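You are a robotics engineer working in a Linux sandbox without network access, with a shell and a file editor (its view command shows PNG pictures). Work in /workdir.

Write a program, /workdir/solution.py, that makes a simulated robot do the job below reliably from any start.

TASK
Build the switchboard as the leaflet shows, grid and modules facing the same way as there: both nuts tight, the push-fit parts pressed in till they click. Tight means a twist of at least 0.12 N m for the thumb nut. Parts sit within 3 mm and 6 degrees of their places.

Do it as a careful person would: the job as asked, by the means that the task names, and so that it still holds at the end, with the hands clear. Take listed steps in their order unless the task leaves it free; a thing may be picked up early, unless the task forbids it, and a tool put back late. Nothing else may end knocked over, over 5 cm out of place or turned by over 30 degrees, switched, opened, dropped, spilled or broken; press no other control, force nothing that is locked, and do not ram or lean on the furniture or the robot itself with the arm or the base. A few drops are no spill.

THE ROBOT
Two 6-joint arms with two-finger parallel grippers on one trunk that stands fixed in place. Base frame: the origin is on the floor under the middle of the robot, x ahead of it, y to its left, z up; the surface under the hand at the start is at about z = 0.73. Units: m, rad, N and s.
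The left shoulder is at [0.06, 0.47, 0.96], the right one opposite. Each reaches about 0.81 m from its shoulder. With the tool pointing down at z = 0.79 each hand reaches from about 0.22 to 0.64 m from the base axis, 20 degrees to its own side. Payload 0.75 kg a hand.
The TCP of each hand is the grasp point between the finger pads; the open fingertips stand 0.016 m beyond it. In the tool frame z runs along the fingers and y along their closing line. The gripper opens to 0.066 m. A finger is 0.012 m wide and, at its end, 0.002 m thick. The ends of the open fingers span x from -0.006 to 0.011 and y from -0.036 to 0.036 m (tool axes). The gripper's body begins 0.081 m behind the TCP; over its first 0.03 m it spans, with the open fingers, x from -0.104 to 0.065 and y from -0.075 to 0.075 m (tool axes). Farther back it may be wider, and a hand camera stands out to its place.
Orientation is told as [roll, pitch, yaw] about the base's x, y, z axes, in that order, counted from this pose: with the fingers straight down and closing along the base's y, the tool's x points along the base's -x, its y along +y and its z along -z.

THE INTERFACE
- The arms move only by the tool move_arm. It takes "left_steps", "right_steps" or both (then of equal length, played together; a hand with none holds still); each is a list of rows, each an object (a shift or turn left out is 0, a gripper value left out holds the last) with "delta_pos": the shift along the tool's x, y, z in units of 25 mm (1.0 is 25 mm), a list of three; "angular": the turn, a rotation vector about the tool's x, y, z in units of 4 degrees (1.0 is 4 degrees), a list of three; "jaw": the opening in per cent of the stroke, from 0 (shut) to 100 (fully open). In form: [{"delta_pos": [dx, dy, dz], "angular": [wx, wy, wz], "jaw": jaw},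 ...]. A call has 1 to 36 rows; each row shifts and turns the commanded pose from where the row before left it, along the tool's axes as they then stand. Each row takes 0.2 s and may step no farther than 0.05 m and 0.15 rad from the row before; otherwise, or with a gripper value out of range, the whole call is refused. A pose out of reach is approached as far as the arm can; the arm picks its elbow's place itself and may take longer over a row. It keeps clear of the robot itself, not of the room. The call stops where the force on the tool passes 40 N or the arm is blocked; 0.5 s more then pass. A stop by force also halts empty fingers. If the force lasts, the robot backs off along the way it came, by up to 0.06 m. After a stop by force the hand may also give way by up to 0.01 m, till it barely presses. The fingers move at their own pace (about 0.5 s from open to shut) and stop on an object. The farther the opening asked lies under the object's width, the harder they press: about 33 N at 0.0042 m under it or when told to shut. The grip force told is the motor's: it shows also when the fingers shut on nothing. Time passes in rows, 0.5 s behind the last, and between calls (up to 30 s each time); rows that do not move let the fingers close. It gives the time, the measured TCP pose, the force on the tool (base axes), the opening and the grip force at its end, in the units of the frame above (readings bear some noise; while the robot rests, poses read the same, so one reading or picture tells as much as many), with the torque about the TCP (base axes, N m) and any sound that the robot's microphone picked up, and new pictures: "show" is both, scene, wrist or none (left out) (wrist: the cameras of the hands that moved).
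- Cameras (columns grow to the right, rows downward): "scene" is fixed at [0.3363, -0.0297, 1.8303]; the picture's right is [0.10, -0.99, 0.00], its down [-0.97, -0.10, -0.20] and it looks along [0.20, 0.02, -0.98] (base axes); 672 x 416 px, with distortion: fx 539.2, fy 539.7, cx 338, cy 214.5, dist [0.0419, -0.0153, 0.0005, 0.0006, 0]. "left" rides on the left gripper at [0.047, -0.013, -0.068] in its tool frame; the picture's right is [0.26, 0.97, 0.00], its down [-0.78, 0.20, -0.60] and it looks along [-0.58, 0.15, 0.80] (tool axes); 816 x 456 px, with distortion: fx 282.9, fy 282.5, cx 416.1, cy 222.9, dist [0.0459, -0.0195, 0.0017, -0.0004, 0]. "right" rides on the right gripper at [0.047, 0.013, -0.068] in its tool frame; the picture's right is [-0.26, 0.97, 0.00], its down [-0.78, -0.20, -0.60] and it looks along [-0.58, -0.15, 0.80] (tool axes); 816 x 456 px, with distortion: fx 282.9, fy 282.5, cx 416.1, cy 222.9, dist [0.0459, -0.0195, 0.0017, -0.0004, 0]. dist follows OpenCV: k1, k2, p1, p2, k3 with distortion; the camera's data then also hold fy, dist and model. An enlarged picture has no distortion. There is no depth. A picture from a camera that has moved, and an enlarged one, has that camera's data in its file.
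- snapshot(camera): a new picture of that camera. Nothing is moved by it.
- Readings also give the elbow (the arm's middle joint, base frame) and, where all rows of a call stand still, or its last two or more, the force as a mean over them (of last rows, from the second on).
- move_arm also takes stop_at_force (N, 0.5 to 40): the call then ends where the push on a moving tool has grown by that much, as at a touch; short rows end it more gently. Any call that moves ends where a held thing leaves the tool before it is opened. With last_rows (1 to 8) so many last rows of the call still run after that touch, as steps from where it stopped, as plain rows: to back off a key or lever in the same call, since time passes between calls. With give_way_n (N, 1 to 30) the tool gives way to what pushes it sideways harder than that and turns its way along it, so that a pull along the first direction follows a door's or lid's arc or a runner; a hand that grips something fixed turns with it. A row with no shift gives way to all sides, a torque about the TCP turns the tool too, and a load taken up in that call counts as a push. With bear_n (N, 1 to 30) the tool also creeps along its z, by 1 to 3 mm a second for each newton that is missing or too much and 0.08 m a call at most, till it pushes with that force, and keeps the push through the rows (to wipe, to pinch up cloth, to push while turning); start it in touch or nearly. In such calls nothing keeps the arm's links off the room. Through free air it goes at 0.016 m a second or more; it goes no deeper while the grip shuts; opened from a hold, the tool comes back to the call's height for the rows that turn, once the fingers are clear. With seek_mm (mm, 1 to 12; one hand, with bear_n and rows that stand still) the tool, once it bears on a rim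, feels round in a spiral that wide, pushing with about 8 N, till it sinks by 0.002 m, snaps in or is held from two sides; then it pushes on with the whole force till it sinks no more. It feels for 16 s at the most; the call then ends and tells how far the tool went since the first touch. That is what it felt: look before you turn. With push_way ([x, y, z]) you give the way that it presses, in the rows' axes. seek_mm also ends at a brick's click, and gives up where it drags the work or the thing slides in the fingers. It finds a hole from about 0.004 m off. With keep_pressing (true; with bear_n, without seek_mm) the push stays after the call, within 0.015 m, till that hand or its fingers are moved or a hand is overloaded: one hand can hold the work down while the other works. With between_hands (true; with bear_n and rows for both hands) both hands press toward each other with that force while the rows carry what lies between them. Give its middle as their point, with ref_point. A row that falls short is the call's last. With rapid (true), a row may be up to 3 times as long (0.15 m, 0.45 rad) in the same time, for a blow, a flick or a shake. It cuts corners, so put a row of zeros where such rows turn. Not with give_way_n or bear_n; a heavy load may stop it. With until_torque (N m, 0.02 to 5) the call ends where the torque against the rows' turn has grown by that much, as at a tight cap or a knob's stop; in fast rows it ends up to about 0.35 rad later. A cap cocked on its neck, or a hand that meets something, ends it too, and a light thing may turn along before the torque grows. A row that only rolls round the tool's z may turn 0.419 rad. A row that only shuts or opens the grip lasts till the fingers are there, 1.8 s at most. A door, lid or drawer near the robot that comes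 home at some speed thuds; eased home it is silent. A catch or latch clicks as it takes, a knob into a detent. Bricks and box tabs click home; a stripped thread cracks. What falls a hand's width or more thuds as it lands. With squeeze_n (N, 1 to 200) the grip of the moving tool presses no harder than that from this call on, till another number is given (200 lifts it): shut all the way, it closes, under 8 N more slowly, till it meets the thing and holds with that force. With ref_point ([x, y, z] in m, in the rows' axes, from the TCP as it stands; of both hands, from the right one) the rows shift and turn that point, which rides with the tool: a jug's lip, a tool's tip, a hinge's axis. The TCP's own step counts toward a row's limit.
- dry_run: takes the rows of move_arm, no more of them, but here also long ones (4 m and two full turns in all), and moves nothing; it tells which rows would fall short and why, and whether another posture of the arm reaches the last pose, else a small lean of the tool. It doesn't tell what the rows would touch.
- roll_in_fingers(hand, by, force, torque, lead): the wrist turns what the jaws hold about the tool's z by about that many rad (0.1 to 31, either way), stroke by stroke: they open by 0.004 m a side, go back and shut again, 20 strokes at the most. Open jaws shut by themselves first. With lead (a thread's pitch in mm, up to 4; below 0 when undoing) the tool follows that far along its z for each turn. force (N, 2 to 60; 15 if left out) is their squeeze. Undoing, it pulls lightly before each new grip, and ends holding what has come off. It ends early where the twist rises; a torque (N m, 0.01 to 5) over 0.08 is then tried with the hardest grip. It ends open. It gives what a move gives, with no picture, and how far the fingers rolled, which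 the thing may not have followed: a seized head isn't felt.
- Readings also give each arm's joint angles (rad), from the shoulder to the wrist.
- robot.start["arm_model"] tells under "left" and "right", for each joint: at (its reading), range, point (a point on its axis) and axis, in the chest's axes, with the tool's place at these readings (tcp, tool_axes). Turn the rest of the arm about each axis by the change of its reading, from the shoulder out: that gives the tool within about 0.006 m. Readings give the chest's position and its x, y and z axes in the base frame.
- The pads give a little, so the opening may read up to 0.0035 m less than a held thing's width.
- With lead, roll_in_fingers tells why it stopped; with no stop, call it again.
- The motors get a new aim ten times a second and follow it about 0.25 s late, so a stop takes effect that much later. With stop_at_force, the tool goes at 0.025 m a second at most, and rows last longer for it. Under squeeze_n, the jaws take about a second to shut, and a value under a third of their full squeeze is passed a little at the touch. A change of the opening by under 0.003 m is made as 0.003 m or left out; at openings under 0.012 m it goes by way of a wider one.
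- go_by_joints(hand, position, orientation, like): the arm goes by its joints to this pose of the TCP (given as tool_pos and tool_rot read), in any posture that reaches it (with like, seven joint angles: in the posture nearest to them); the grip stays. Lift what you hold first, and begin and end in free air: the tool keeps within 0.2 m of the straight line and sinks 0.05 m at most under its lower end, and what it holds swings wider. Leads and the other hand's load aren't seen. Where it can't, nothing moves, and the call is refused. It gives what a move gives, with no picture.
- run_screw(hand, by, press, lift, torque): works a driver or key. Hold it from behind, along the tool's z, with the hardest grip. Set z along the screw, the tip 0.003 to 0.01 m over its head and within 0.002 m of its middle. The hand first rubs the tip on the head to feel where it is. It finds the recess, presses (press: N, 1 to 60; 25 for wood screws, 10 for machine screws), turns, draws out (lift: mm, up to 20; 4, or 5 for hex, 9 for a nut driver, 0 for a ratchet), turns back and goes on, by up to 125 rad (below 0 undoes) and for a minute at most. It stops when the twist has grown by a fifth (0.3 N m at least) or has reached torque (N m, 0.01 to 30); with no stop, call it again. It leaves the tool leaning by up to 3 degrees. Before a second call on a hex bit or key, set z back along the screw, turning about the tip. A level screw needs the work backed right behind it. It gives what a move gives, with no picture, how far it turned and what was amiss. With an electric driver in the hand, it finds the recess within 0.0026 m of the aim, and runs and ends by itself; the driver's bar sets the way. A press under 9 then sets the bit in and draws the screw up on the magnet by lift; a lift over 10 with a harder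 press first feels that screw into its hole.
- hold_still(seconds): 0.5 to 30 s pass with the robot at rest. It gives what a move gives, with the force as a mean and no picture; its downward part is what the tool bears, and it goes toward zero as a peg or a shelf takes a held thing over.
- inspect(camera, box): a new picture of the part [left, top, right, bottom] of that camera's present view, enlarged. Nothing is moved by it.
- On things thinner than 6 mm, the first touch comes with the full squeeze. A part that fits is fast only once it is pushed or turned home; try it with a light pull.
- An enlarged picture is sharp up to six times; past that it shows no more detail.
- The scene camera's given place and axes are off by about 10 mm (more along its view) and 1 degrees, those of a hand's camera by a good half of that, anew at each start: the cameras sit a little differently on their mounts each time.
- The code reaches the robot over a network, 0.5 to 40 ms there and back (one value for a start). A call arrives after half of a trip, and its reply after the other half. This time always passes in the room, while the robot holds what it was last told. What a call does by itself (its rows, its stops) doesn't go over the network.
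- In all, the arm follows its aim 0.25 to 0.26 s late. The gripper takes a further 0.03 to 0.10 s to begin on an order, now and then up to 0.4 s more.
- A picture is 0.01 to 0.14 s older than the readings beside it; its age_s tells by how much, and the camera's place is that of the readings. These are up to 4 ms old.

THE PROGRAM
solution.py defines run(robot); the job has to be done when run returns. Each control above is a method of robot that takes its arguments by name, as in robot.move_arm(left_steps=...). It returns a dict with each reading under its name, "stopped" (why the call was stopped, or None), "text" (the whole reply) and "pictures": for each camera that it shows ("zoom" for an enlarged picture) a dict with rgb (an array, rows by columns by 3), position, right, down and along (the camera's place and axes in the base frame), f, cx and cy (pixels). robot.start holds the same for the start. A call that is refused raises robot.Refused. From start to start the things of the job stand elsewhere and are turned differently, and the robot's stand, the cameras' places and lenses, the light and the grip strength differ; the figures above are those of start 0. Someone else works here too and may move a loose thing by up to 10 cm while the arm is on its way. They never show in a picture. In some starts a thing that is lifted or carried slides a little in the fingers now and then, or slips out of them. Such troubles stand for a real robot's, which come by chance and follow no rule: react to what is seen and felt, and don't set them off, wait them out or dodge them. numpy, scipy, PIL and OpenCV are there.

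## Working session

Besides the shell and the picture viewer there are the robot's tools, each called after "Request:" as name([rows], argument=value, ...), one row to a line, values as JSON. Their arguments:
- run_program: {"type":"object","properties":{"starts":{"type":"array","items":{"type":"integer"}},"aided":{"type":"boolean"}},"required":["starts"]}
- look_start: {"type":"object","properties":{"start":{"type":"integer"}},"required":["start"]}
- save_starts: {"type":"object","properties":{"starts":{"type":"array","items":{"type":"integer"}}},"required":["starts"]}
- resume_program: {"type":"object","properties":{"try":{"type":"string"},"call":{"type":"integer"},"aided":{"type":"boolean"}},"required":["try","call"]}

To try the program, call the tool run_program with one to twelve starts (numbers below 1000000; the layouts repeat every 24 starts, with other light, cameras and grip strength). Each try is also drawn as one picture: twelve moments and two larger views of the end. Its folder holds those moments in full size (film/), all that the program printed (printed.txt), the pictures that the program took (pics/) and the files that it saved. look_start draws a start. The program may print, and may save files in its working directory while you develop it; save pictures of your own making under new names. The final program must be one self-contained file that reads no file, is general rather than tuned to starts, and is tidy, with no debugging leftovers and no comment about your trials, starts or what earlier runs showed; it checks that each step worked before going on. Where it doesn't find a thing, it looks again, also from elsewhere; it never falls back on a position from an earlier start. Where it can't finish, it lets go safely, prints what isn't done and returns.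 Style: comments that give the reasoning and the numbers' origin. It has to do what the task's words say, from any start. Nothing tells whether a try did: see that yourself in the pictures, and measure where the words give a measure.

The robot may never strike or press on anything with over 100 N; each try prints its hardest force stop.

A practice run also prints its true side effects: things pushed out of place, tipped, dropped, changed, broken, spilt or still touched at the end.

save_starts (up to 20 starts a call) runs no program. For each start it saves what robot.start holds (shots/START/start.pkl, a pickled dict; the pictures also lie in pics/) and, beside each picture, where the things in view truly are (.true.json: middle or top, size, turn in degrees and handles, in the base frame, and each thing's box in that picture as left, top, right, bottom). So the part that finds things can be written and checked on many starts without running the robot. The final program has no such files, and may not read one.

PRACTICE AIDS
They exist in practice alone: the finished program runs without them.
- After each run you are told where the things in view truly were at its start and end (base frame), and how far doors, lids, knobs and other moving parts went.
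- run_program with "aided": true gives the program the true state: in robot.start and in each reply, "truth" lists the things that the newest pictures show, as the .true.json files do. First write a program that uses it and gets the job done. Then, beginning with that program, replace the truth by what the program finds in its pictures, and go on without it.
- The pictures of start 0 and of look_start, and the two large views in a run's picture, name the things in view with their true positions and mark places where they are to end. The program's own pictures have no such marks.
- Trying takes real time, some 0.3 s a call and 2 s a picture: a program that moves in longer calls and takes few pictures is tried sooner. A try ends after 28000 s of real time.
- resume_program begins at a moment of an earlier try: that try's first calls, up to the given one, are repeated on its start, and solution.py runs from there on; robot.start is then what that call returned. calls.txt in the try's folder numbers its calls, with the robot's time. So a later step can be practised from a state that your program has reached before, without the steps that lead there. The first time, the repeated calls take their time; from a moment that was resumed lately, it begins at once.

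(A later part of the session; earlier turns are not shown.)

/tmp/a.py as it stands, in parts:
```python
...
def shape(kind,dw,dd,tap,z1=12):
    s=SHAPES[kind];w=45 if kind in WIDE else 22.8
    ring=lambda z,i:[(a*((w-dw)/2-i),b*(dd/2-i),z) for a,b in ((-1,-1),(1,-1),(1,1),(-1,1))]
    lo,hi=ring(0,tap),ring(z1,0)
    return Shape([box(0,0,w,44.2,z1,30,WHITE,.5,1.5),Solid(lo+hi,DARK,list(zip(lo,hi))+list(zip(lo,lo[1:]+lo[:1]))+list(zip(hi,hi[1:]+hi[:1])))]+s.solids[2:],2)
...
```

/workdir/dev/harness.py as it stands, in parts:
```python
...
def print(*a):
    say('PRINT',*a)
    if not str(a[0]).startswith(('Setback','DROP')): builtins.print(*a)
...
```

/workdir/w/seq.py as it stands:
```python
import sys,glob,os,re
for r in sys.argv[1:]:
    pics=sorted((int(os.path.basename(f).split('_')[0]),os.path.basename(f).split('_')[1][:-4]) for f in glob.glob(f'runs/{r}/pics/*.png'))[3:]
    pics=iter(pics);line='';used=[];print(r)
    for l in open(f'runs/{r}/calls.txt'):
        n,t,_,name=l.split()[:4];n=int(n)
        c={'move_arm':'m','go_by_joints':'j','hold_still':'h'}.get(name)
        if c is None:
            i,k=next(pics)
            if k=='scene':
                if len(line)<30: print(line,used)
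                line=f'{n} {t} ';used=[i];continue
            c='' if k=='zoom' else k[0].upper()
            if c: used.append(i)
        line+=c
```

View /workdir/runs/067_start157/film.png

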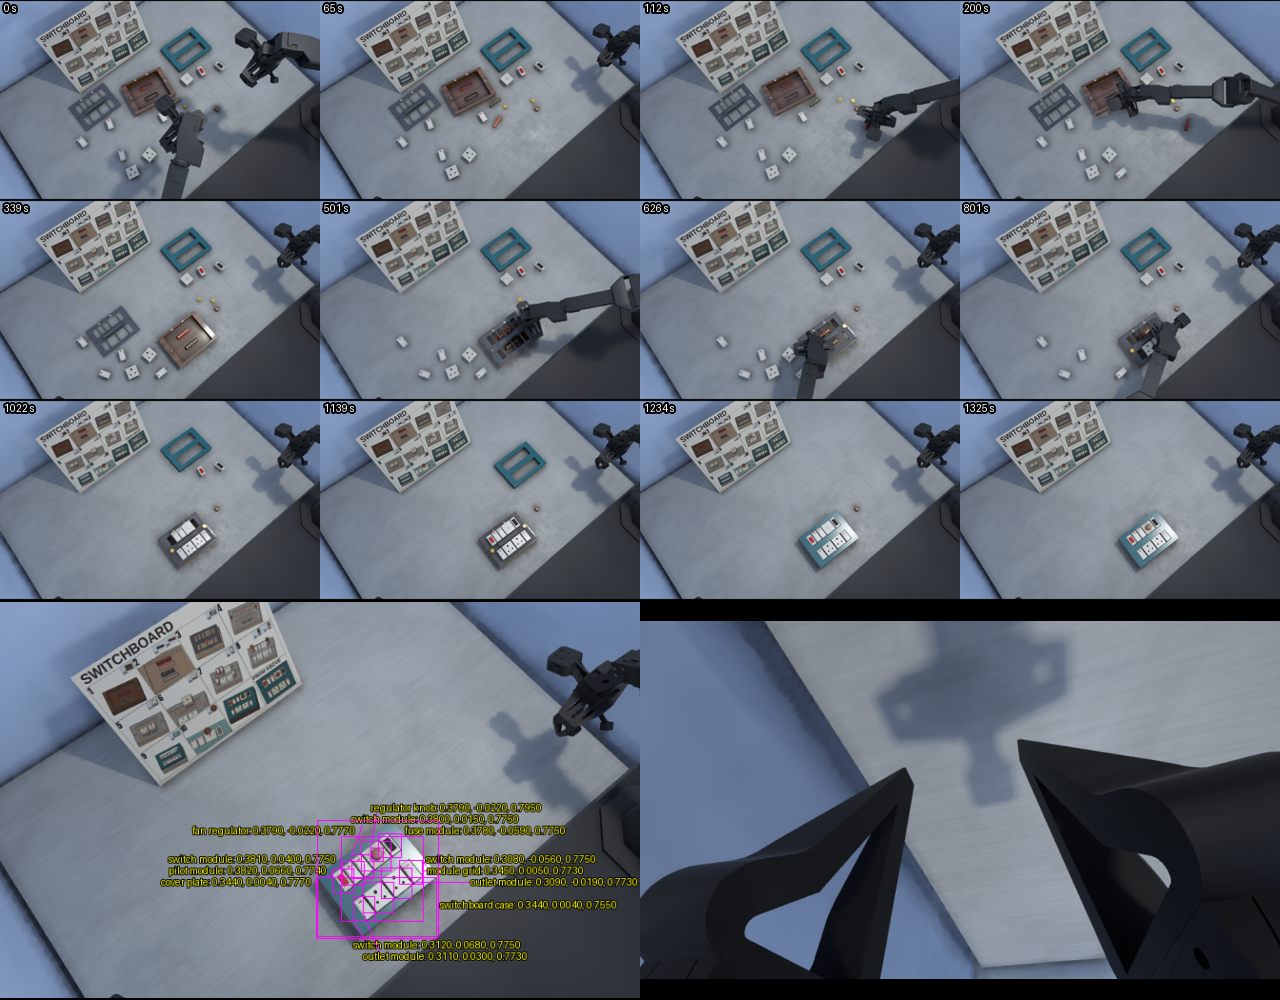

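```bash
cd /workdir && cmp solution.py w/final067.py && ls runs/067_start157 runs/067_start157/film && cat src/70_build.py
```

```text
runs/067_start157:
calls.txt
film
film.png
pics
printed.txt
solution.py

runs/067_start157/film:
00_0s.png
01_65s.png
02_112s.png
03_200s.png
04_339s.png
05_501s.png
06_626s.png
07_801s.png
08_1022s.png
09_1139s.png
10_1234s.png
11_1325s.png
# --------------------------------------------------------------------------------------
# Building.
# --------------------------------------------------------------------------------------

# Heights over its seat (mm): where a part meets its socket, and how far the hand brings it down. A nut
# meets its thread at 5; under 4.5 the fingers that hold the cover would stand on the modules.
HEIGHTS = {"grid": (15, 0.5), "nut": (11, 6), "cover": (4, 6), "knob": (8, 0),
           **dict.fromkeys(BARS, (5.8, 0)), **dict.fromkeys(MODULES, (12, 0))}
WOUND = 2.8  # rad that the wrist can roll either way
# N m, each as a mean of three readings. 0.12 are asked, but the wrist reads 0.04 more than the nut gets, at times 0.1.
TIGHT, AMPLE = 0.19, 0.25


class Builder(Hands):
    def base_of(self, part):
        """The part that this one is fitted into."""
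        kind = "grid" if part.kind in MODULES | {"cover"} else "regulator" if part.kind == "knob" else "case"
        return next(other for other in self.parts if other.kind == kind)

    def home_of(self, part):
        base = self.base_of(part)
        return base.T @ inv(base.seat) @ self.seat_of(part)

    def height_of(self, part):
        return part.p[2] - self.home_of(part)[2, 3]

    def offset_of(self, part):
        """How far the part's corners are beside their places."""
        if part.kind in ROUND:
            return norm((part.p - self.home_of(part)[:3, 3])[:2])
        foot = part.shape.hull * (1, 1, 0)
        return np.abs(apply(inv(self.home_of(part)) @ part.T, foot) - foot)[:, :2].max()

    def covers(self, part):
        """Whether this is the cover, lying in its seat; the fingers cannot get round it there."""
        return part.kind == "cover" and self.offset_of(part) < 3 * MM and self.height_of(part) < 2.2 * MM

    def fitted(self):
        """The push fits that have been pressed home."""
        return [part for part in self.parts if part.home and part.kind not in ("grid", "nut")]

    def popped(self):
        return self.robot.fast < len(self.fitted())

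    def clicked(self, part):
        """Whether this part is fast. A snap alone does not tell: it may be that of a neighbour that takes hold again."""
        return self.robot.fast >= len({part, *self.fitted()})

    def insert(self, arm, part):
        """Brings the held part into its socket, presses it home if the grasp allows that, and lets go."""
        base, (entry, depth) = self.base_of(part), np.array(HEIGHTS[part.kind]) * MM
        facing = min(turns_of(part.kind, np.eye(4)), key=lambda F: strain(arm, self.home_of(part) @ F @ inv(part.local)))

        def over(height):
            return raised(self.home_of(part), height) @ facing @ inv(part.local)

        def misfit():
            self.verify(arm, base, self.regard(arm, part))
            return self.offset_of(part)

        def on_rim():
            misfit()
            return self.height_of(part) > entry - 2 * MM

        self.travel(arm, over(entry + 30 * MM))
        # No snap that has been heard so far can be this part's.
        self.robot.fast = min(self.robot.fast, len(self.fitted()))
        misfit()
        arm.follow(arm.line(over(entry + 9 * MM), 8 * MM))
        misfit()
        for attempt in range(4):
            for count in range(8):
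                arm.land(over(depth if depth > entry else entry + 3.5 * MM))
                # The sockets leave 0.5 mm a side, and their rounded edges lead a little more.
                if misfit() < (0.45 + 0.08 * count) * MM:
                    break
            if depth > entry:
                break
            arm.land(over(entry - 4 * MM), run_up=False)
            if on_rim():
                arm.regain()
                arm.rub((2.5 + attempt / 2) * MM, part.p)
                arm.regain()
                if on_rim():
                    continue
            arm.follow(arm.line(over(depth), 3 * MM))
            break
        else:
            raise Setback(f"the {part.kind} stays on the rim of its socket")
        if depth == 0 and not self.popped():
            self.click(arm, part)
        arm.regain()
        part.seat, part.fallen = self.seat_of(part), False
        self.withdraw(arm, part, self.clicked(part) or part is self.grid)
        part.home = self.clicked(part) or part is self.grid and self.height_of(part) < 1.5 * MM

    def withdraw(self, arm, part, home):
        """Leaves a part in the case, at home or above it; the touch may have shifted the case a little."""
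        part.put(self.base_of(part), self.home_of(part), spread_of((0.6, 0.6, 0.2), (0.1, 0.1, 0.4)))
        if not home:
            part.put(part.parent, raised(part.T, (5 if part.kind == "nut" else 2) * MM), spread_of((0.6, 0.6, 2), 1))
        self.case.doubt(on_table(2, 1))
        self.let_go(arm, 6 * MM)
        arm.grip(50 * MM)
        self.expect(arm, part)

    def click(self, arm, part):
        """Presses harder and harder until something is heard; push fits take up to 25 N, and the robot stops at 40."""
        before = self.robot.fast
        for force in range(0, 41, 4):
            if self.clicked(part) or self.robot.fast != before or arm.force[2] > 33 or not arm.push(force, part.p):
                break

    def press(self, part):
        """Presses a part home with both fingertips, near the edges of its top where it has no controls."""
        _, arm, grasp = self.fitting_holds(part)[0]
        facing = min(turns_of(part.kind, np.eye(4)), key=lambda F: strain(arm, part.T @ F @ grasp.T))
        points = apply(grasp.T, hand_points(0))
        top = facing @ raised(grasp.T, part.shape.solids[0].corners[:, 2].max() - points[:, 2].min())

        def touch():
            arm.reach(raised(part.T @ top, 3 * MM), 1 * MM)
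            arm.land(part.T @ top, run_up=False)

        # The flat of the knob's top is 5 mm narrower than the knob, and too small to rub on.
        knob = part.kind == "knob"
        self.travel(arm, raised(part.T @ top, 15 * MM), grasp.width - (7 + 5 * knob) * MM)
        self.expect(arm, part)
        if not part.home and not knob:
            touch()
            arm.rub(5 * MM, part.p)
            # The rubbing leaves the tips off the middle, where their push would cock the part.
            arm.regain()
        touch()
        self.click(arm, part)
        arm.regain()
        arm.follow(arm.line(raised(arm.goal, 5 * MM)))
        self.withdraw(arm, part, part.home or self.clicked(part))
        # Silent under the full push, it is either held up by a rim or was home already.
        if not self.clicked(part) and self.height_of(part) > 0.8 * MM:
            raise Setback(f"the {part.kind} did not click")

    def secure(self):
        """A part that has popped loose looks no different, so one after the other is pressed until the count is right."""
        print("A part has popped loose.")
        pops, work = self.robot.pops, self.to_do[0][1][:3, 3]
        # The cover, which spans all the modules, comes first; then the parts nearest to the last work.
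        for part in sorted(self.fitted(), key=lambda part: (part.kind != "cover", norm(part.seat[:3, 3] - work))):
            if self.popped() and (part.kind not in BARS or self.grid.seat is None):
                self.press(part)
            if self.popped() and self.robot.pops > pops:
                raise Setback(f"there was another pop as the {part.kind} was pressed")
        if self.popped():
            print("It was not found; all parts within reach have stood the full push.")
            self.robot.fast = len(self.fitted())

    def tighten(self, nut):
        """Runs a nut down in strokes of nearly a turn, about seven of them, and then tightens it."""
        arm = min(self.arms, key=lambda a: norm(nut.p - a.stand.p))

        def astride(wrist, inward=0.0):
            T = pose(self.home_of(nut)[:3, 3] + UP * (3.5 * MM + TIP[2]), DOWN)
            return T @ pose(R=rz(wrist - arm.sign * arm.angles_for(T)[5])) @ pose((-inward, 0, 0))

        def straddle(T):
            if arm.miss(T) > 1.3 * MM and not arm.reach(T, 0.8 * MM):
                raise Setback("the fingers did not get round the nut")
            arm.regain()

        def release():
            arm.grip(30 * MM, squeeze_n=200)
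            self.case.doubt(on_table(1.5, 1))
            nut.doubt(spread_of((0, 0, 0.6), 0))
            self.expect(arm, nut)

        self.travel(arm, raised(astride(-WOUND), 20 * MM), 30 * MM)
        self.expect(arm, nut)
        snug, tight, torque = False, False, 0.0
        for _ in range(14):
            if snug or self.height_of(nut) < 0.15 * MM:
                # The wrist's axis runs near the pads' edge; under the full twist the nut needs their middle.
                straddle(astride(min(arm.sign * arm.aim[5], WOUND - 1), 2.5 * MM))
                before, torque = torque, self.twist(arm)
                release()
                # Where the pads slip short of the ample torque, the nut has to withstand two whole twists.
                tight = torque >= AMPLE or min(before, torque) >= TIGHT
                if tight:
                    break
            straddle(astride(arm.sign * arm.aim[5]))
            arm.roll(-WOUND - arm.sign * arm.aim[5])
            straddle(astride(-WOUND))
            # A light grip lets the pads slip before the fast stroke could strip the thread.
            arm.grip(0, squeeze_n=16)
            snug = not arm.roll(2 * WOUND, 0.4 if self.height_of(nut) > 1.3 * MM else 0.2, until_torque=0.06)
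            release()
        self.let_go(arm, 0)
        if not tight or self.height_of(nut) > 1.5 * MM:
            raise Setback("the nut did not come tight on the grid")

    def twist(self, arm):
        """Turns a nut with the full grip, in steps that add 0.04 N m once it is seated; gives the highest torque."""
        arm.grip(0, squeeze_n=200)
        torques, highest = [], 0.0
        # The pads slip over the knurl's corners and bite again on its flats; under 13 mm they are sliding off.
        while len(torques) < 20 and highest < AMPLE and arm.gap > 13 * MM:
            arm.roll(0.05)
            torques.append(arm.torque[2])
            highest = max(highest, sum(torques[-3:]) / 3)
        return highest

    def advance(self):
        """Does the leaflet's next step, or one thing that has to come before it."""
        for part in self.loose():
            if part.fallen:
                return self.move_aside([part])
        if self.popped():
            return self.secure()
        kind, seat = self.to_do[0]
        for part in self.known():
            if part.kind == kind and part.fallen and self.covers(part):
                part.seat, part.fallen = seat, False
                part.put(self.grid, part.T, spread_of(0.6, 0.5))
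        part = next((part for part in self.known() if part.seat is seat), None)
        if part is None:
            parts = [part for part in self.known() if part.kind == kind and part.parent is None]
            if not parts or self.case.lost or self.case.missed:
                raise Setback(f"the {'case' if parts else kind} is not to be seen")
            for large in self.case, parts[0]:
                if large.kind in LARGE and self.is_far(large):
                    others = self.in_the_way(large)
                    return self.move_aside(others) if others else self.pull_in(large)
            options = [(hold, part) for part in parts for hold in self.holds(part, self.fitting_holds(part))[:1]]
            hold, part = min(options, key=lambda option: option[0].cost, default=(None, None))
            if not hold or hold.cost > 5:
                return self.move_aside(parts)
            self.pick(part, hold)
            self.insert(hold.arm, part)
        if not part.home and not self.popped():
            part.tries += 1
            # A part that will not go home is taken out and put in anew; nuts and cover stay while they are in place.
            if part.tries > 2 and (part.missed or not (kind == "nut" or self.covers(part))):
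                return part.mislay()
            (self.tighten if kind == "nut" else self.press)(part)
            part.home = True
        # The step counts only if everything still holds with the hands clear.
        self.stand_back()
        if part.home and not self.popped():
            self.to_do.pop(0)

    def free_hands(self):
        """After a setback, which may have shifted the case: lifts the hands clear, and sets down what they still hold."""
        self.case.doubt(on_table(2, 1))
        for arm in self.arms:
            part = self.held(arm)
            if part and arm.gap > self.gripped - 4 * MM:
                arm.follow(arm.line(raised(arm.goal, 30 * MM), 8 * MM))
                hold = Hold(0, arm, Grasp(inv(part.local), arm.gap, arm.gap + 12 * MM, 0))
                self.set_down(arm, part, self.spot_for(part, [hold])[1])
            elif arm not in self.parked:
                if part:
                    part.mislay()
                self.let_go(arm, 6 * MM)

    def prepare(self):
        self.survey()
        for arm in self.arms:
            self.calibrate(arm)

    def take_stock(self):
        """Surveys the table, and looks more closely and from elsewhere for what has fallen or is lost."""
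        self.survey()
        for part in self.parts:
            if part.guesses or part.lost and part.fallen and not part.sought:
                self.examine(part)
        if any(part.lost and (not part.sought or part.kind in ("case", self.to_do[0][0])) for part in self.parts):
            self.scout()
        for part in self.parts:
            part.sought = part.lost

    def build(self):
        """Works through the leaflet; a step is given up after ten setbacks or thirty moves."""
        moves, setback = 0, False
        while self.to_do and self.setbacks < 10 and moves < 30:
            steps = len(self.to_do)
            try:
                if setback:
                    self.free_hands()
                self.take_stock()
                self.advance()
                setback = False
            except Setback as error:
                print(f"Setback: {error}.")
                setback = True
            moves, self.setbacks = (moves + 1, self.setbacks + setback) if len(self.to_do) == steps else (0, 0)

    def retire(self):
        """Leaves the hands empty and clear of the work."""
        try:
            if self.to_do:
                self.free_hands()
            self.stand_back()
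        except (Setback, self.robot.Refused) as error:
            print(f"The hands could not be cleared: {error}.")
```

```bash
cd /workdir && grep -n -A22 "^SEATS\|^STEPS\|^LEAFLET" solution.py | head -60
cat > w/end067.py <<'EOF'
import numpy as np
D = {
157:"case .344 .004 .755 -92;grid .345 .005 .773 -92;pilot .382 .066 .774 -92;switch .308 -.056 .775 -92;switch .312 .068 .775 -92;regulator .379 -.022 .777 -92;fuse .378 -.059 .775 -92;switch .381 .04 .775 -92;outlet .309 -.019 .773 -92;outlet .311 .03 .773 -92;switch .38 .015 .775 -92;knob .379 -.022 .795 -61;cover .344 .004 .777 -92",
158:"case .352 .004 .755 -91;grid .352 .005 .773 -91;nut .35 -.082 .775 -60;pilot .389 .067 .774 -91;switch .388 .015 .775 -92;switch .316 -.057 .775 -92;regulator .387 -.022 .777 -91;fuse .386 -.058 .775 -91;switch .388 .041 .775 -91;outlet .317 -.019 .773 -92;outlet .318 .03 .773 -91;switch .319 .068 .775 -91;knob .387 -.022 .795 -84;cover .352 .004 .777 -91",
159:"case .35 -.002 .755 -89;grid .35 -.001 .773 -89;pilot .385 .062 .774 -89;switch .316 -.064 .775 -90;switch .385 .036 .775 -89;regulator .386 -.027 .777 -89;fuse .386 -.063 .775 -90;switch .385 .01 .775 -89;outlet .315 .023 .773 -89;outlet .316 -.026 .773 -90;switch .315 .061 .775 -89;knob .386 -.027 .795 -62;cover .35 -.002 .777 -89",
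160:"case .345 -.006 .755 -92;grid .344 -.005 .773 -92;nut .342 -.092 .775 -90;pilot .381 .056 .774 -91;switch .38 .03 .775 -92;switch .307 -.067 .775 -92;regulator .378 -.032 .777 -91;fuse .377 -.069 .775 -92;switch .38 .005 .775 -92;outlet .31 .02 .773 -92;outlet .309 -.029 .773 -92;switch .311 .058 .775 -91;knob .378 -.032 .795 -81;cover .345 -.006 .777 -92",
161:"case .354 .012 .755 -92;grid .354 .012 .773 -92;pilot .391 .074 .774 -91;switch .322 .076 .775 -92;switch .391 .048 .775 -92;regulator .388 -.015 .777 -91;fuse .387 -.051 .775 -92;switch .317 -.049 .775 -93;outlet .318 -.011 .773 -92;outlet .32 .038 .773 -92;switch .39 .022 .775 -92;knob .388 -.015 .795 -26;cover .354 .012 .777 -92",
162:"case .359 0 .755 -92;grid .358 .001 .773 -92;nut .356 -.086 .775 -59;pilot .395 .063 .774 -91;switch .325 .065 .775 -92;switch .394 .011 .775 -92;regulator .393 -.026 .777 -92;fuse .391 -.062 .775 -92;switch .321 -.06 .775 -92;outlet .323 -.022 .773 -92;outlet .324 .027 .773 -92;switch .394 .037 .775 -92;knob .393 -.026 .795 -85;cover .359 0 .777 -92",
163:"case .343 .001 .755 -91;grid .344 .002 .773 -91;nut .341 -.085 .775 -95;pilot .38 .064 .774 -91;switch .31 .065 .775 -91;switch .379 .038 .775 -91;regulator .378 -.025 .777 -92;fuse .377 -.061 .775 -91;switch .379 .012 .775 -92;outlet .309 .027 .773 -91;outlet .308 -.022 .773 -92;switch .307 -.06 .775 -91;knob .378 -.025 .795 -93;cover .343 .001 .777 -91",
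164:"case .366 .003 .755 -89;grid .366 .004 .773 -90;pilot .401 .067 .774 -89;switch .331 -.059 .775 -90;switch .331 .066 .775 -89;regulator .401 -.021 .777 -90;fuse .401 -.058 .775 -89;switch .401 .041 .775 -90;outlet .331 -.021 .773 -90;outlet .331 .028 .773 -90;switch .401 .015 .775 -90;knob .401 -.021 .795 -83;cover .366 .003 .777 -89",
165:"case .344 -.006 .755 -88;grid .345 -.006 .773 -88;nut .347 -.092 .775 -112;pilot .378 .058 .774 -87;switch .378 .032 .775 -88;switch .308 .056 .775 -88;regulator .38 -.03 .777 -88;fuse .381 -.067 .775 -88;switch .379 .006 .775 -88;outlet .31 -.031 .773 -89;outlet .309 .018 .773 -88;switch .311 -.069 .775 -89;knob .38 -.03 .795 -45;cover .344 -.006 .777 -88",
166:"case .351 -.002 .755 -91;grid .352 -.001 .773 -91;nut .35 -.088 .775 -44;pilot .388 .061 .774 -91;switch .387 .009 .775 -91;switch .316 -.063 .775 -91;regulator .387 -.027 .777 -91;fuse .386 -.064 .775 -91;switch .318 .062 .775 -91;outlet .318 .024 .773 -91;outlet .317 -.025 .773 -91;switch .388 .035 .775 -91;knob .387 -.027 .795 -2;cover .351 -.002 .777 -91",
167:"case .348 .006 .755 -91;grid .348 .007 .773 -91;nut .347 -.08 .775 -115;pilot .384 .069 .774 -90;switch .384 .043 .775 -90;switch .312 -.055 .775 -91;regulator .383 -.019 .777 -91;fuse .382 -.056 .775 -91;switch .314 .07 .775 -91;outlet .313 -.017 .773 -91;outlet .314 .032 .773 -91;switch .383 .018 .775 -91;knob .383 -.019 .795 -6;cover .348 .006 .777 -91",
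168:"case .35 -.006 .755 -91;grid .35 -.005 .773 -91;nut .349 -.092 .775 -16;pilot .386 .057 .774 -91;switch .385 .031 .775 -91;switch .314 -.067 .775 -92;regulator .384 -.032 .777 -91;fuse .384 -.068 .775 -91;switch .385 .005 .775 -91;outlet .314 -.029 .773 -91;outlet .315 .02 .773 -91;switch .316 .058 .775 -91;knob .384 -.032 .795 -78;cover .35 -.006 .777 -91",
}
import collections
G = collections.defaultdict(list)
for s, t in D.items():
    rows = [(r.split()[0], np.array(r.split()[1:], float)) for r in t.split(";")]
    c = rows[0][1]; a = np.radians(c[3]); R = np.array([[np.cos(a), np.sin(a)], [-np.sin(a), np.cos(a)]])
    loc = [(k, *(R @ (v[:2] - c[:2]) * 1000), v[2] * 1000, v[3] - c[3]) for k, v in rows[1:]]
    n = collections.Counter()
    for k, x, y, z, w in sorted(loc, key=lambda r: (r[0], r[2] > 10, r[1])):
        G[k, n[k]].append((x, y, z, w)); n[k] += 1
for k, v in G.items():
    v = np.array(v); print(k, len(v), "mean", v.mean(0).round(1), "max dev", np.abs(v - v.mean(0)).max(0).round(1))
EOF
python w/end067.py
```

```text
271:STEPS = [(kind, pose(np.array(place) * MM)) for kind, *place in [
272-    ("red bar", 0, 28, 10), ("black bar", 0, -28, 10), ("grid", 0, 0, RIM),
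273-    ("nut", STUD, 0, RIM + PLATE), ("nut", -STUD, 0, RIM + PLATE), *[(*window, 28) for window in WINDOWS],
274-    ("cover", 0, 0, RIM), ("knob", 25.75, 35, 58)]]
275-
276-
277-def triangles(y, z):
278-    return [prism([(x - 6.4, y), (x + 6.4, y), (x, y + 8.4)], z, z + 0.2, WHITE) for x in (-30, 30)]
279-
280-
281-def case_shape():
282-    solids = [box(0, 0, 204, 152, 0, 10, WOOD)] + triangles(66.7, RIM)
283-    for side, colour in (1, RED), (-1, BLACK):
284-        solids += [box(side * 91, 0, 22, 152, 0, RIM, WOOD, 0.5, 0.5), box(0, side * 71, 160, 10, 0, RIM, WOOD, 0.5, 0.5),
285-                   cylinder(side * STUD, 0, 4.5, RIM, 51, STEEL)]
286-        for wall in -1, 1:
287-            solids += [box(wall * 32.25, side * 28, 2.5, 14, 10, 16.5, colour),
288-                       box(0, side * 28 + wall * 8.25, 62, 2.5, 10, 16.5, colour)]
289-    return Shape(solids, 4)
290-
291-
292-def grid_shape():
293-    solids = [box(0, 0, 194.5, 28, 0, PLATE, SLATE), box(0, 0, 100, 14, PLATE, 14, SLATE, 0.8, 0.8)] + triangles(60, PLATE)
('cover', 0) 12 mean [  0.   0. 777.   0.] max dev [0. 0. 0. 0.]
('fuse', 0) 12 mean [ 6.16e+01  3.50e+01  7.75e+02 -1.00e-01] max dev [0.7 1.2 0.  0.9]
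('grid', 0) 12 mean [-8.00e-01  2.00e-01  7.73e+02 -1.00e-01] max dev [0.9 1.2 0.  0.9]
('knob', 0) 12 mean [ 25.   35.2 795.   31.9] max dev [ 0.7  1.3  0.  57.1]
('outlet', 0) 12 mean [-2.53e+01 -3.47e+01  7.73e+02 -1.00e-01] max dev [0.5 1.2 0.  0.9]
('outlet', 1) 12 mean [ 2.37e+01 -3.48e+01  7.73e+02 -4.00e-01] max dev [0.5 1.2 0.  0.6]
('pilot', 0) 12 mean [-6.35e+01  3.53e+01  7.74e+02  4.00e-01] max dev [0.7 1.6 0.  0.6]
('regulator', 0) 12 mean [ 25.   35.2 777.    0. ] max dev [0.7 1.3 0.  1. ]
('switch', 0) 12 mean [-6.33e+01 -3.46e+01  7.75e+02  1.00e-01] max dev [0.5 1.7 0.  0.9]
('switch', 1) 12 mean [ 6.16e+01 -3.50e+01  7.75e+02 -5.00e-01] max dev [0.6 1.2 0.  0.5]
('switch', 2) 12 mean [-37.5  35.2 775.    0. ] max dev [0.7 1.5 0.  1. ]
('switch', 3) 12 mean [-1.17e+01  3.53e+01  7.75e+02 -2.00e-01] max dev [0.9 0.7 0.  0.8]
('nut', 0) 8 mean [8.60e+01 1.00e-01 7.75e+02 1.70e+01] max dev [ 0.   0.6  0.  58. ]
```

```bash
cd /workdir && python - <<'EOF'
import glob, cv2, numpy as np
tiles=[]
for s in range(157,169):
    f=sorted(glob.glob(f'runs/067_start{s}/film/*.png'))[-1]
    im=cv2.imread(f)
    im=cv2.resize(im,(480,int(480*im.shape[0]/im.shape[1])),interpolation=cv2.INTER_AREA)
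    cv2.putText(im,str(s),(5,20),0,0.6,(0,255,255),2)
    tiles.append(im)
cv2.imwrite('w/ends067.png',np.vstack([np.hstack(tiles[i:i+3]) for i in range(0,12,3)]))
EOF
head -5 runs/067_start157/calls.txt | cut -c1-300; for s in 157 160 163 165 166; do echo == $s; python w/seq.py 067_start$s 2>&1 | tail -12; done
```

```text
1 0.8 s go_by_joints
2 1.5 s go_by_joints
3 5.2 s move_arm
4 8.1 s move_arm
5 8.1 s snapshot
== 157
067_start157
jjmm []
5 8.1 mLmLmLmLmLmRmRmRmmRmRm [6, 35, 38, 40, 42, 45, 47, 50, 52, 56, 59]
54 50.6 mRmRmmm [61, 69, 71]
106 96.2 mRmRjhmmRmRjhmmRm [120, 128, 130, 135, 138, 143]
198 189.1 mRmjhmmjmmmmRm [222, 230, 243]
335 318.5 mLmjhmjmmmmLm [366, 374, 385]
== 160
067_start160
jjmm []
5 7.3 mLmLmLmLmLmRmRmRmmRmRm [6, 75, 78, 80, 82, 85, 87, 89, 92, 96, 98]
91 66.7 mLmLjhmmLmLjhmmLm [101, 113, 115, 121, 123, 129]
152 127.0 mRmjhmmjmmmmRm [171, 178, 191]
281 251.3 mLmLjhmmLmLjhmmLm [311, 318, 320, 325, 328, 333]
333 301.1 mLmLjhmmLmLjhmmLm [365, 372, 374, 379, 381, 387]
356 322.0 mLmjhmjmmmmLm [389, 397, 408]
1191 1177.2 mRmjhmjmmmmRm [1241, 1246, 1256]
== 163
067_start163
jjmm []
5 8.1 mLmLmLmLmLmRmRmRmmRmRm [6, 50, 53, 55, 57, 60, 62, 65, 67, 71, 73]
214 199.1 mRmjhmmjmmmmRm [240, 248, 260]
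320 300.3 mLmLjhmmLmLjhmmLm [351, 358, 360, 365, 367, 373]
375 352.0 mLmLjhmmLmLjhmmLm [408, 415, 417, 422, 424, 430]
398 373.9 mLmLjhmmLmLjhmmLm [432, 439, 441, 446, 448, 454]
421 396.7 mLmjhmjmmmmLm [456, 463, 473]
751 774.2 mLmmm [795, 801]
1208 1185.1 mRmjhmjmmmmRm [1253, 1258, 1268]
== 165
067_start165
jjmm []
5 7.6 mLmLmLmLmLmRmRmRmmRmRm [6, 31, 34, 36, 38, 41, 43, 46, 48, 52, 54]
50 49.6 mLmLjhmmLmLjhmmLm [57, 65, 67, 73, 75, 81]
73 73.3 mRmRjhmmRmRjhmmRm [84, 92, 94, 100, 102, 108]
96 96.0 mLmLjhmmLmLjhmmLm [111, 120, 122, 128, 131, 136]
330 327.4 mLmLjhmmLmLjhmmLm [363, 370, 372, 377, 379, 385]
353 348.5 mLmLjhmmLmLjhmmLm [387, 395, 397, 402, 404, 410]
377 370.4 mLmjhjjhmjmmmmLm [412, 420, 434]
1224 1217.3 mRmmm [1272, 1276]
1232 1227.6 mRmjhmjmmmmRm [1280, 1287, 1297]
== 166
067_start166
jjmm []
5 8.8 mLmLmLmLmLmRmRmRmmRmRm [6, 44, 46, 48, 51, 53, 55, 58, 60, 64, 67]
62 52.7 mRmmm [69, 76]
110 97.2 mLmLjhmmLmLjhjjhmmLm [124, 132, 134, 139, 142, 151]
253 238.6 mLmLjhmmLmLjhmmLm [281, 288, 290, 295, 298, 303]
276 259.9 mLmLjhmmLmLjhmmLm [305, 312, 314, 319, 322, 327]
325 305.5 mLmLjhmmLmLjhmmLm [356, 363, 365, 370, 372, 378]
348 328.3 mLmjhmjmmmmLm [380, 388, 398]
1150 1144.4 mRmRjhmmRmRjhmmRm [1198, 1202, 1204, 1209, 1211, 1216]
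1170 1168.7 mRmjhmjmmmmRm [1218, 1223, 1233]
```

View /workdir/w/ends067.png

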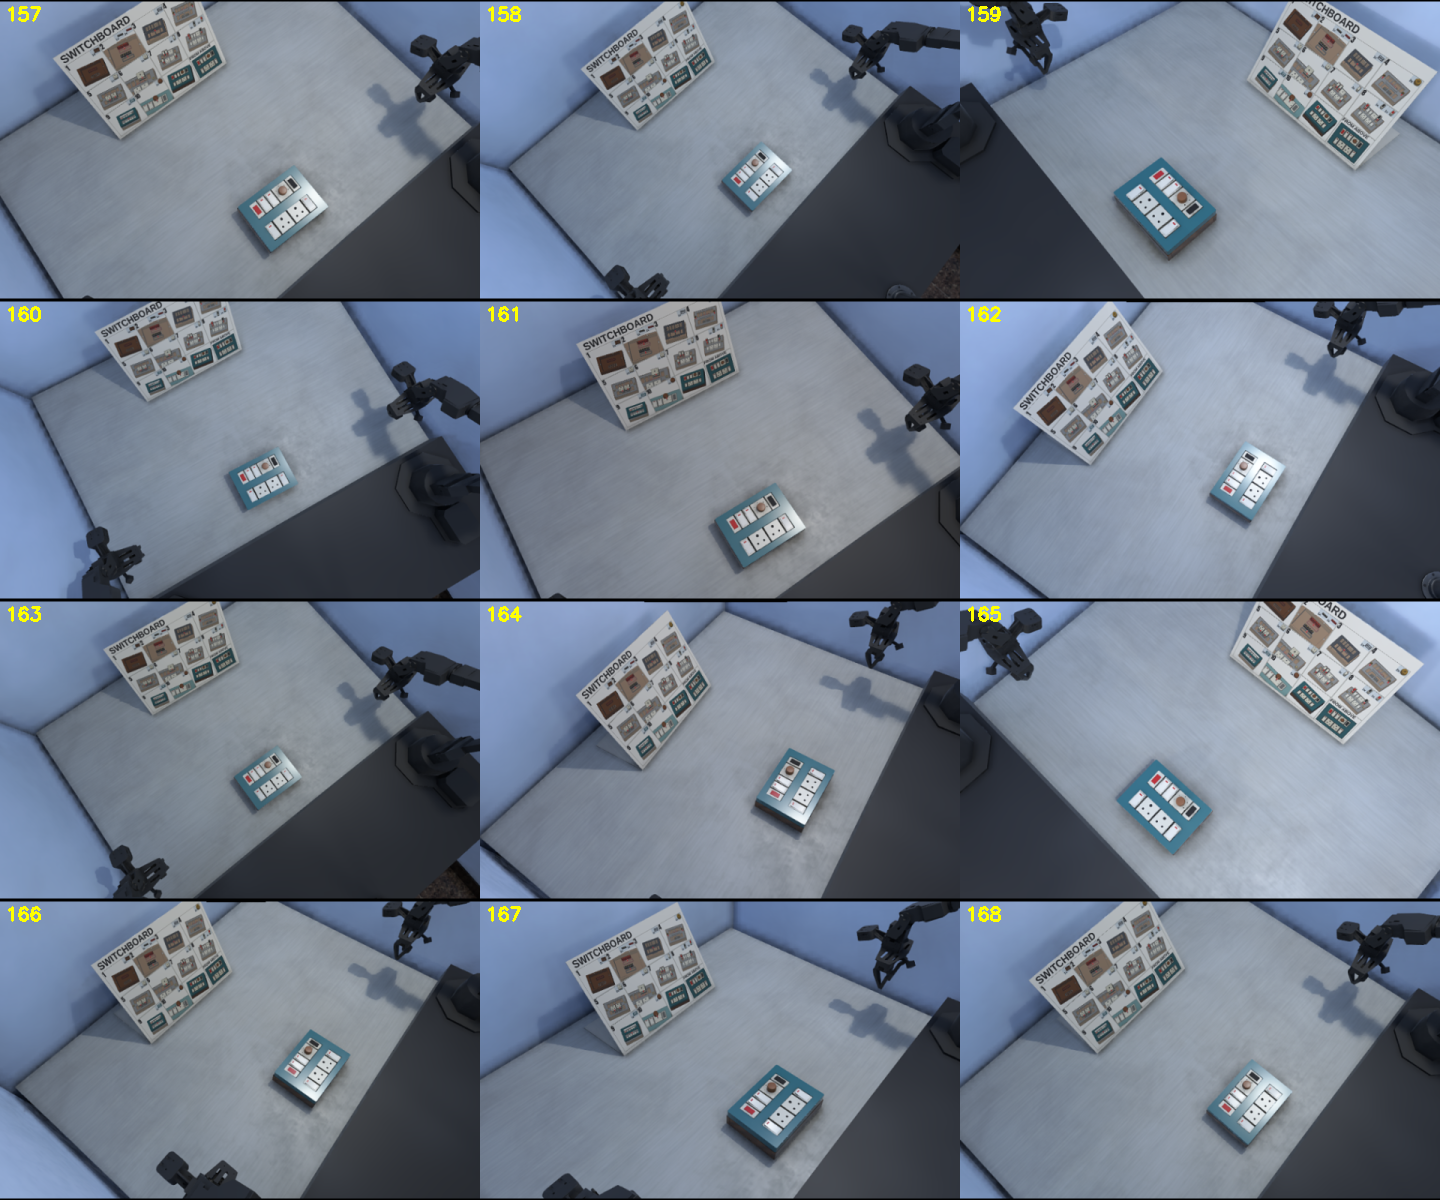

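```bash
cd /workdir && python - <<'EOF'
import glob, cv2, numpy as np, os, re
def pics(s):
    out={}
    for f in glob.glob(f'runs/067_start{s}/pics/*'):
        if f.endswith('.json'): continue
        m=re.match(r'(\d+)_(\w+)\.',os.path.basename(f))
        if m: out.setdefault(m.group(2),[]).append((int(m.group(1)),f))
    return {k:sorted(v) for k,v in out.items()}
rows=[]
for s,n in [(157,61),(163,795),(165,1272),(166,69)]:
    P=pics(s); sc=P['scene']
    i=max(j for j,(k,f) in enumerate(sc) if k<=n)
    print(s,{k:len(v) for k,v in P.items()},sc[i],sc[i+1])
    a,b=cv2.imread(sc[i][1]),cv2.imread(sc[i+1][1])
    d=np.clip(cv2.absdiff(cv2.GaussianBlur(a,(0,0),1),cv2.GaussianBlur(b,(0,0),1)).astype(int)*4,0,255).astype(np.uint8)
    r=np.hstack([x[70:340,90:590] for x in (a,b,d)])
    cv2.putText(r,str(s),(5,20),0,0.6,(0,255,255),2)
    rows.append(r)
cv2.imwrite('w/moved067.png',np.vstack(rows))
P=pics(166)
print(P['right'][-14:])
EOF
```

```text
157 {'zoom': 138, 'left': 106, 'right': 126, 'scene': 29} (61, 'runs/067_start157/pics/061_scene.png') (76, 'runs/067_start157/pics/076_scene.png')
163 {'zoom': 174, 'right': 115, 'left': 128, 'scene': 32} (795, 'runs/067_start163/pics/795_scene.png') (805, 'runs/067_start163/pics/805_scene.png')
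165 {'zoom': 154, 'right': 113, 'left': 123, 'scene': 31} (1272, 'runs/067_start165/pics/1272_scene.png') (1280, 'runs/067_start165/pics/1280_scene.png')
166 {'zoom': 148, 'right': 110, 'left': 122, 'scene': 29} (69, 'runs/067_start166/pics/069_scene.png') (81, 'runs/067_start166/pics/081_scene.png')
[(1254, 'runs/067_start166/pics/1254_right.png'), (1258, 'runs/067_start166/pics/1258_right.png'), (1262, 'runs/067_start166/pics/1262_right.png'), (1267, 'runs/067_start166/pics/1267_right.png'), (1269, 'runs/067_start166/pics/1269_right.png'), (1297, 'runs/067_start166/pics/1297_right.png'), (1304, 'runs/067_start166/pics/1304_right.png'), (1306, 'runs/067_start166/pics/1306_right.png'), (1311, 'runs/067_start166/pics/1311_right.png'), (1313, 'runs/067_start166/pics/1313_right.png'), (1315, 'runs/067_start166/pics/1315_right.png'), (1319, 'runs/067_start166/pics/1319_right.png'), (1322, 'runs/067_start166/pics/1322_right.png'), (1331, 'runs/067_start166/pics/1331_right.png')]
```

View /workdir/w/moved067.png

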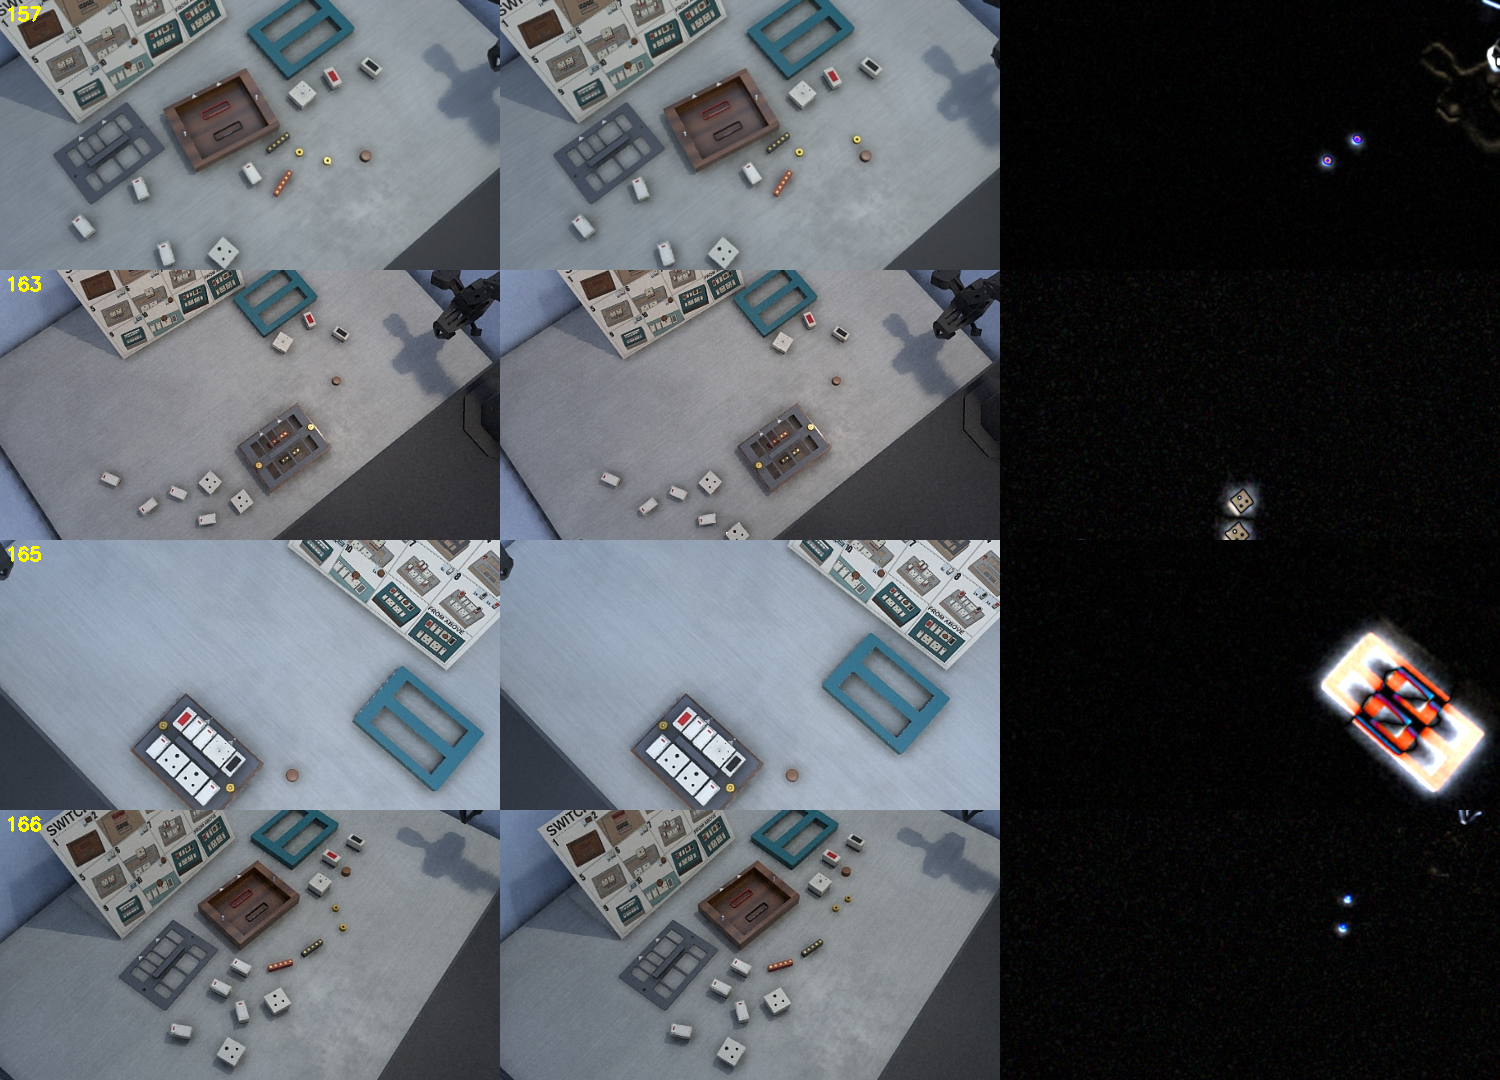

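```bash
cd /workdir && ls runs/067_start166/pics | grep -E "^13[0-9][0-9]_.*png" | tr '\n' ' '; python - <<'EOF'
import glob, cv2, numpy as np, os, re
fs=sorted((int(os.path.basename(f).split('_')[0]),f) for f in glob.glob('runs/067_start166/pics/*.png'))
fs=[f for k,f in fs if k in (1297,1298,1331,1332)]
t=[]
for f in fs:
    im=cv2.imread(f); k=min(700/im.shape[1],400/im.shape[0]); im=cv2.resize(im,None,fx=k,fy=k)
    c=np.zeros((400,700,3),np.uint8); c[:im.shape[0],:im.shape[1]]=im[:400,:700]; t.append(c)
while len(t)<4: t.append(np.zeros((400,700,3),np.uint8))
cv2.imwrite('w/knob067.png',np.vstack([np.hstack(t[:2]),np.hstack(t[2:4])]))
EOF
cmp solution.py runs/067_start168/solution.py && echo same
```

```text
1300_scene.png 1301_zoom.png 1302_zoom.png 1304_right.png 1306_right.png 1311_right.png 1313_right.png 1315_right.png 1319_right.png 1322_right.png 1331_right.png same
```

View /workdir/w/knob067.png

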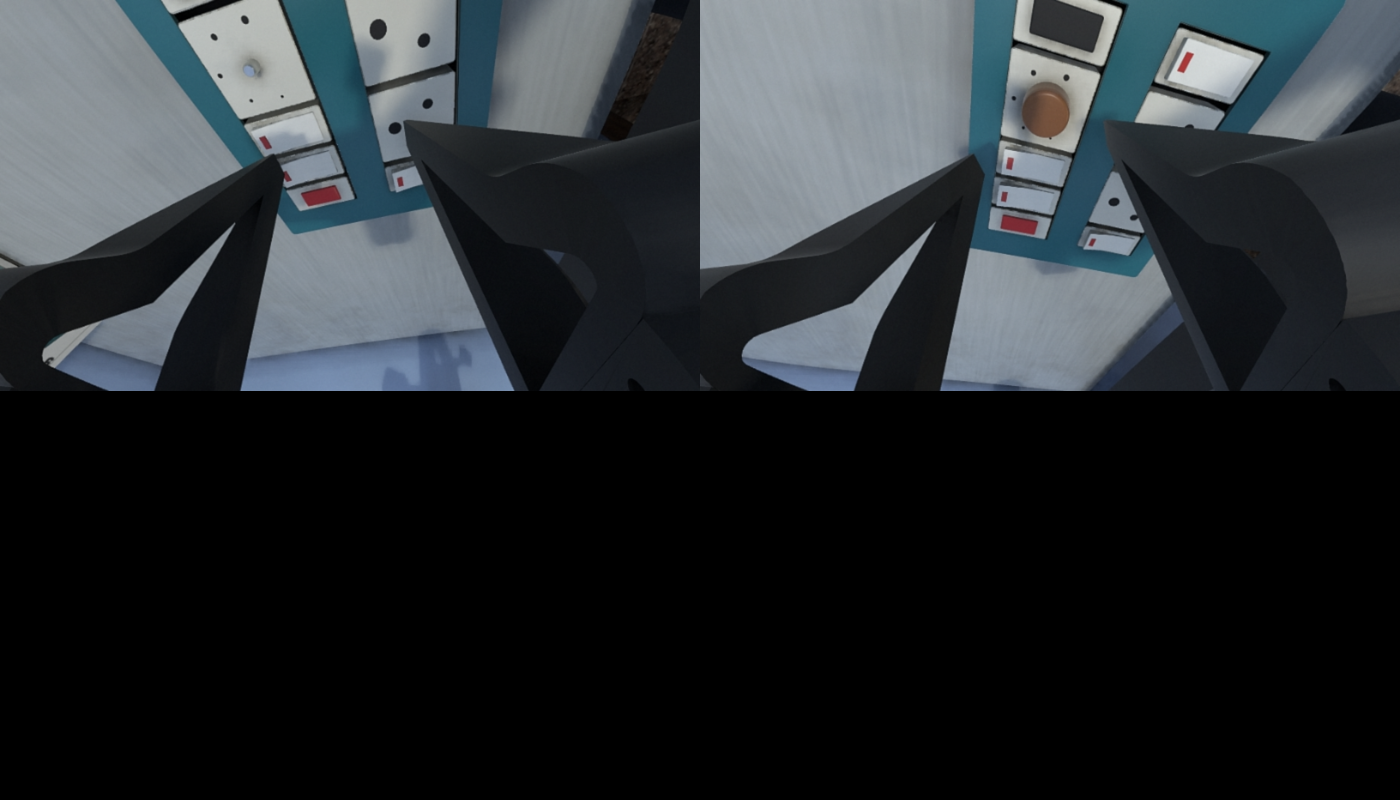

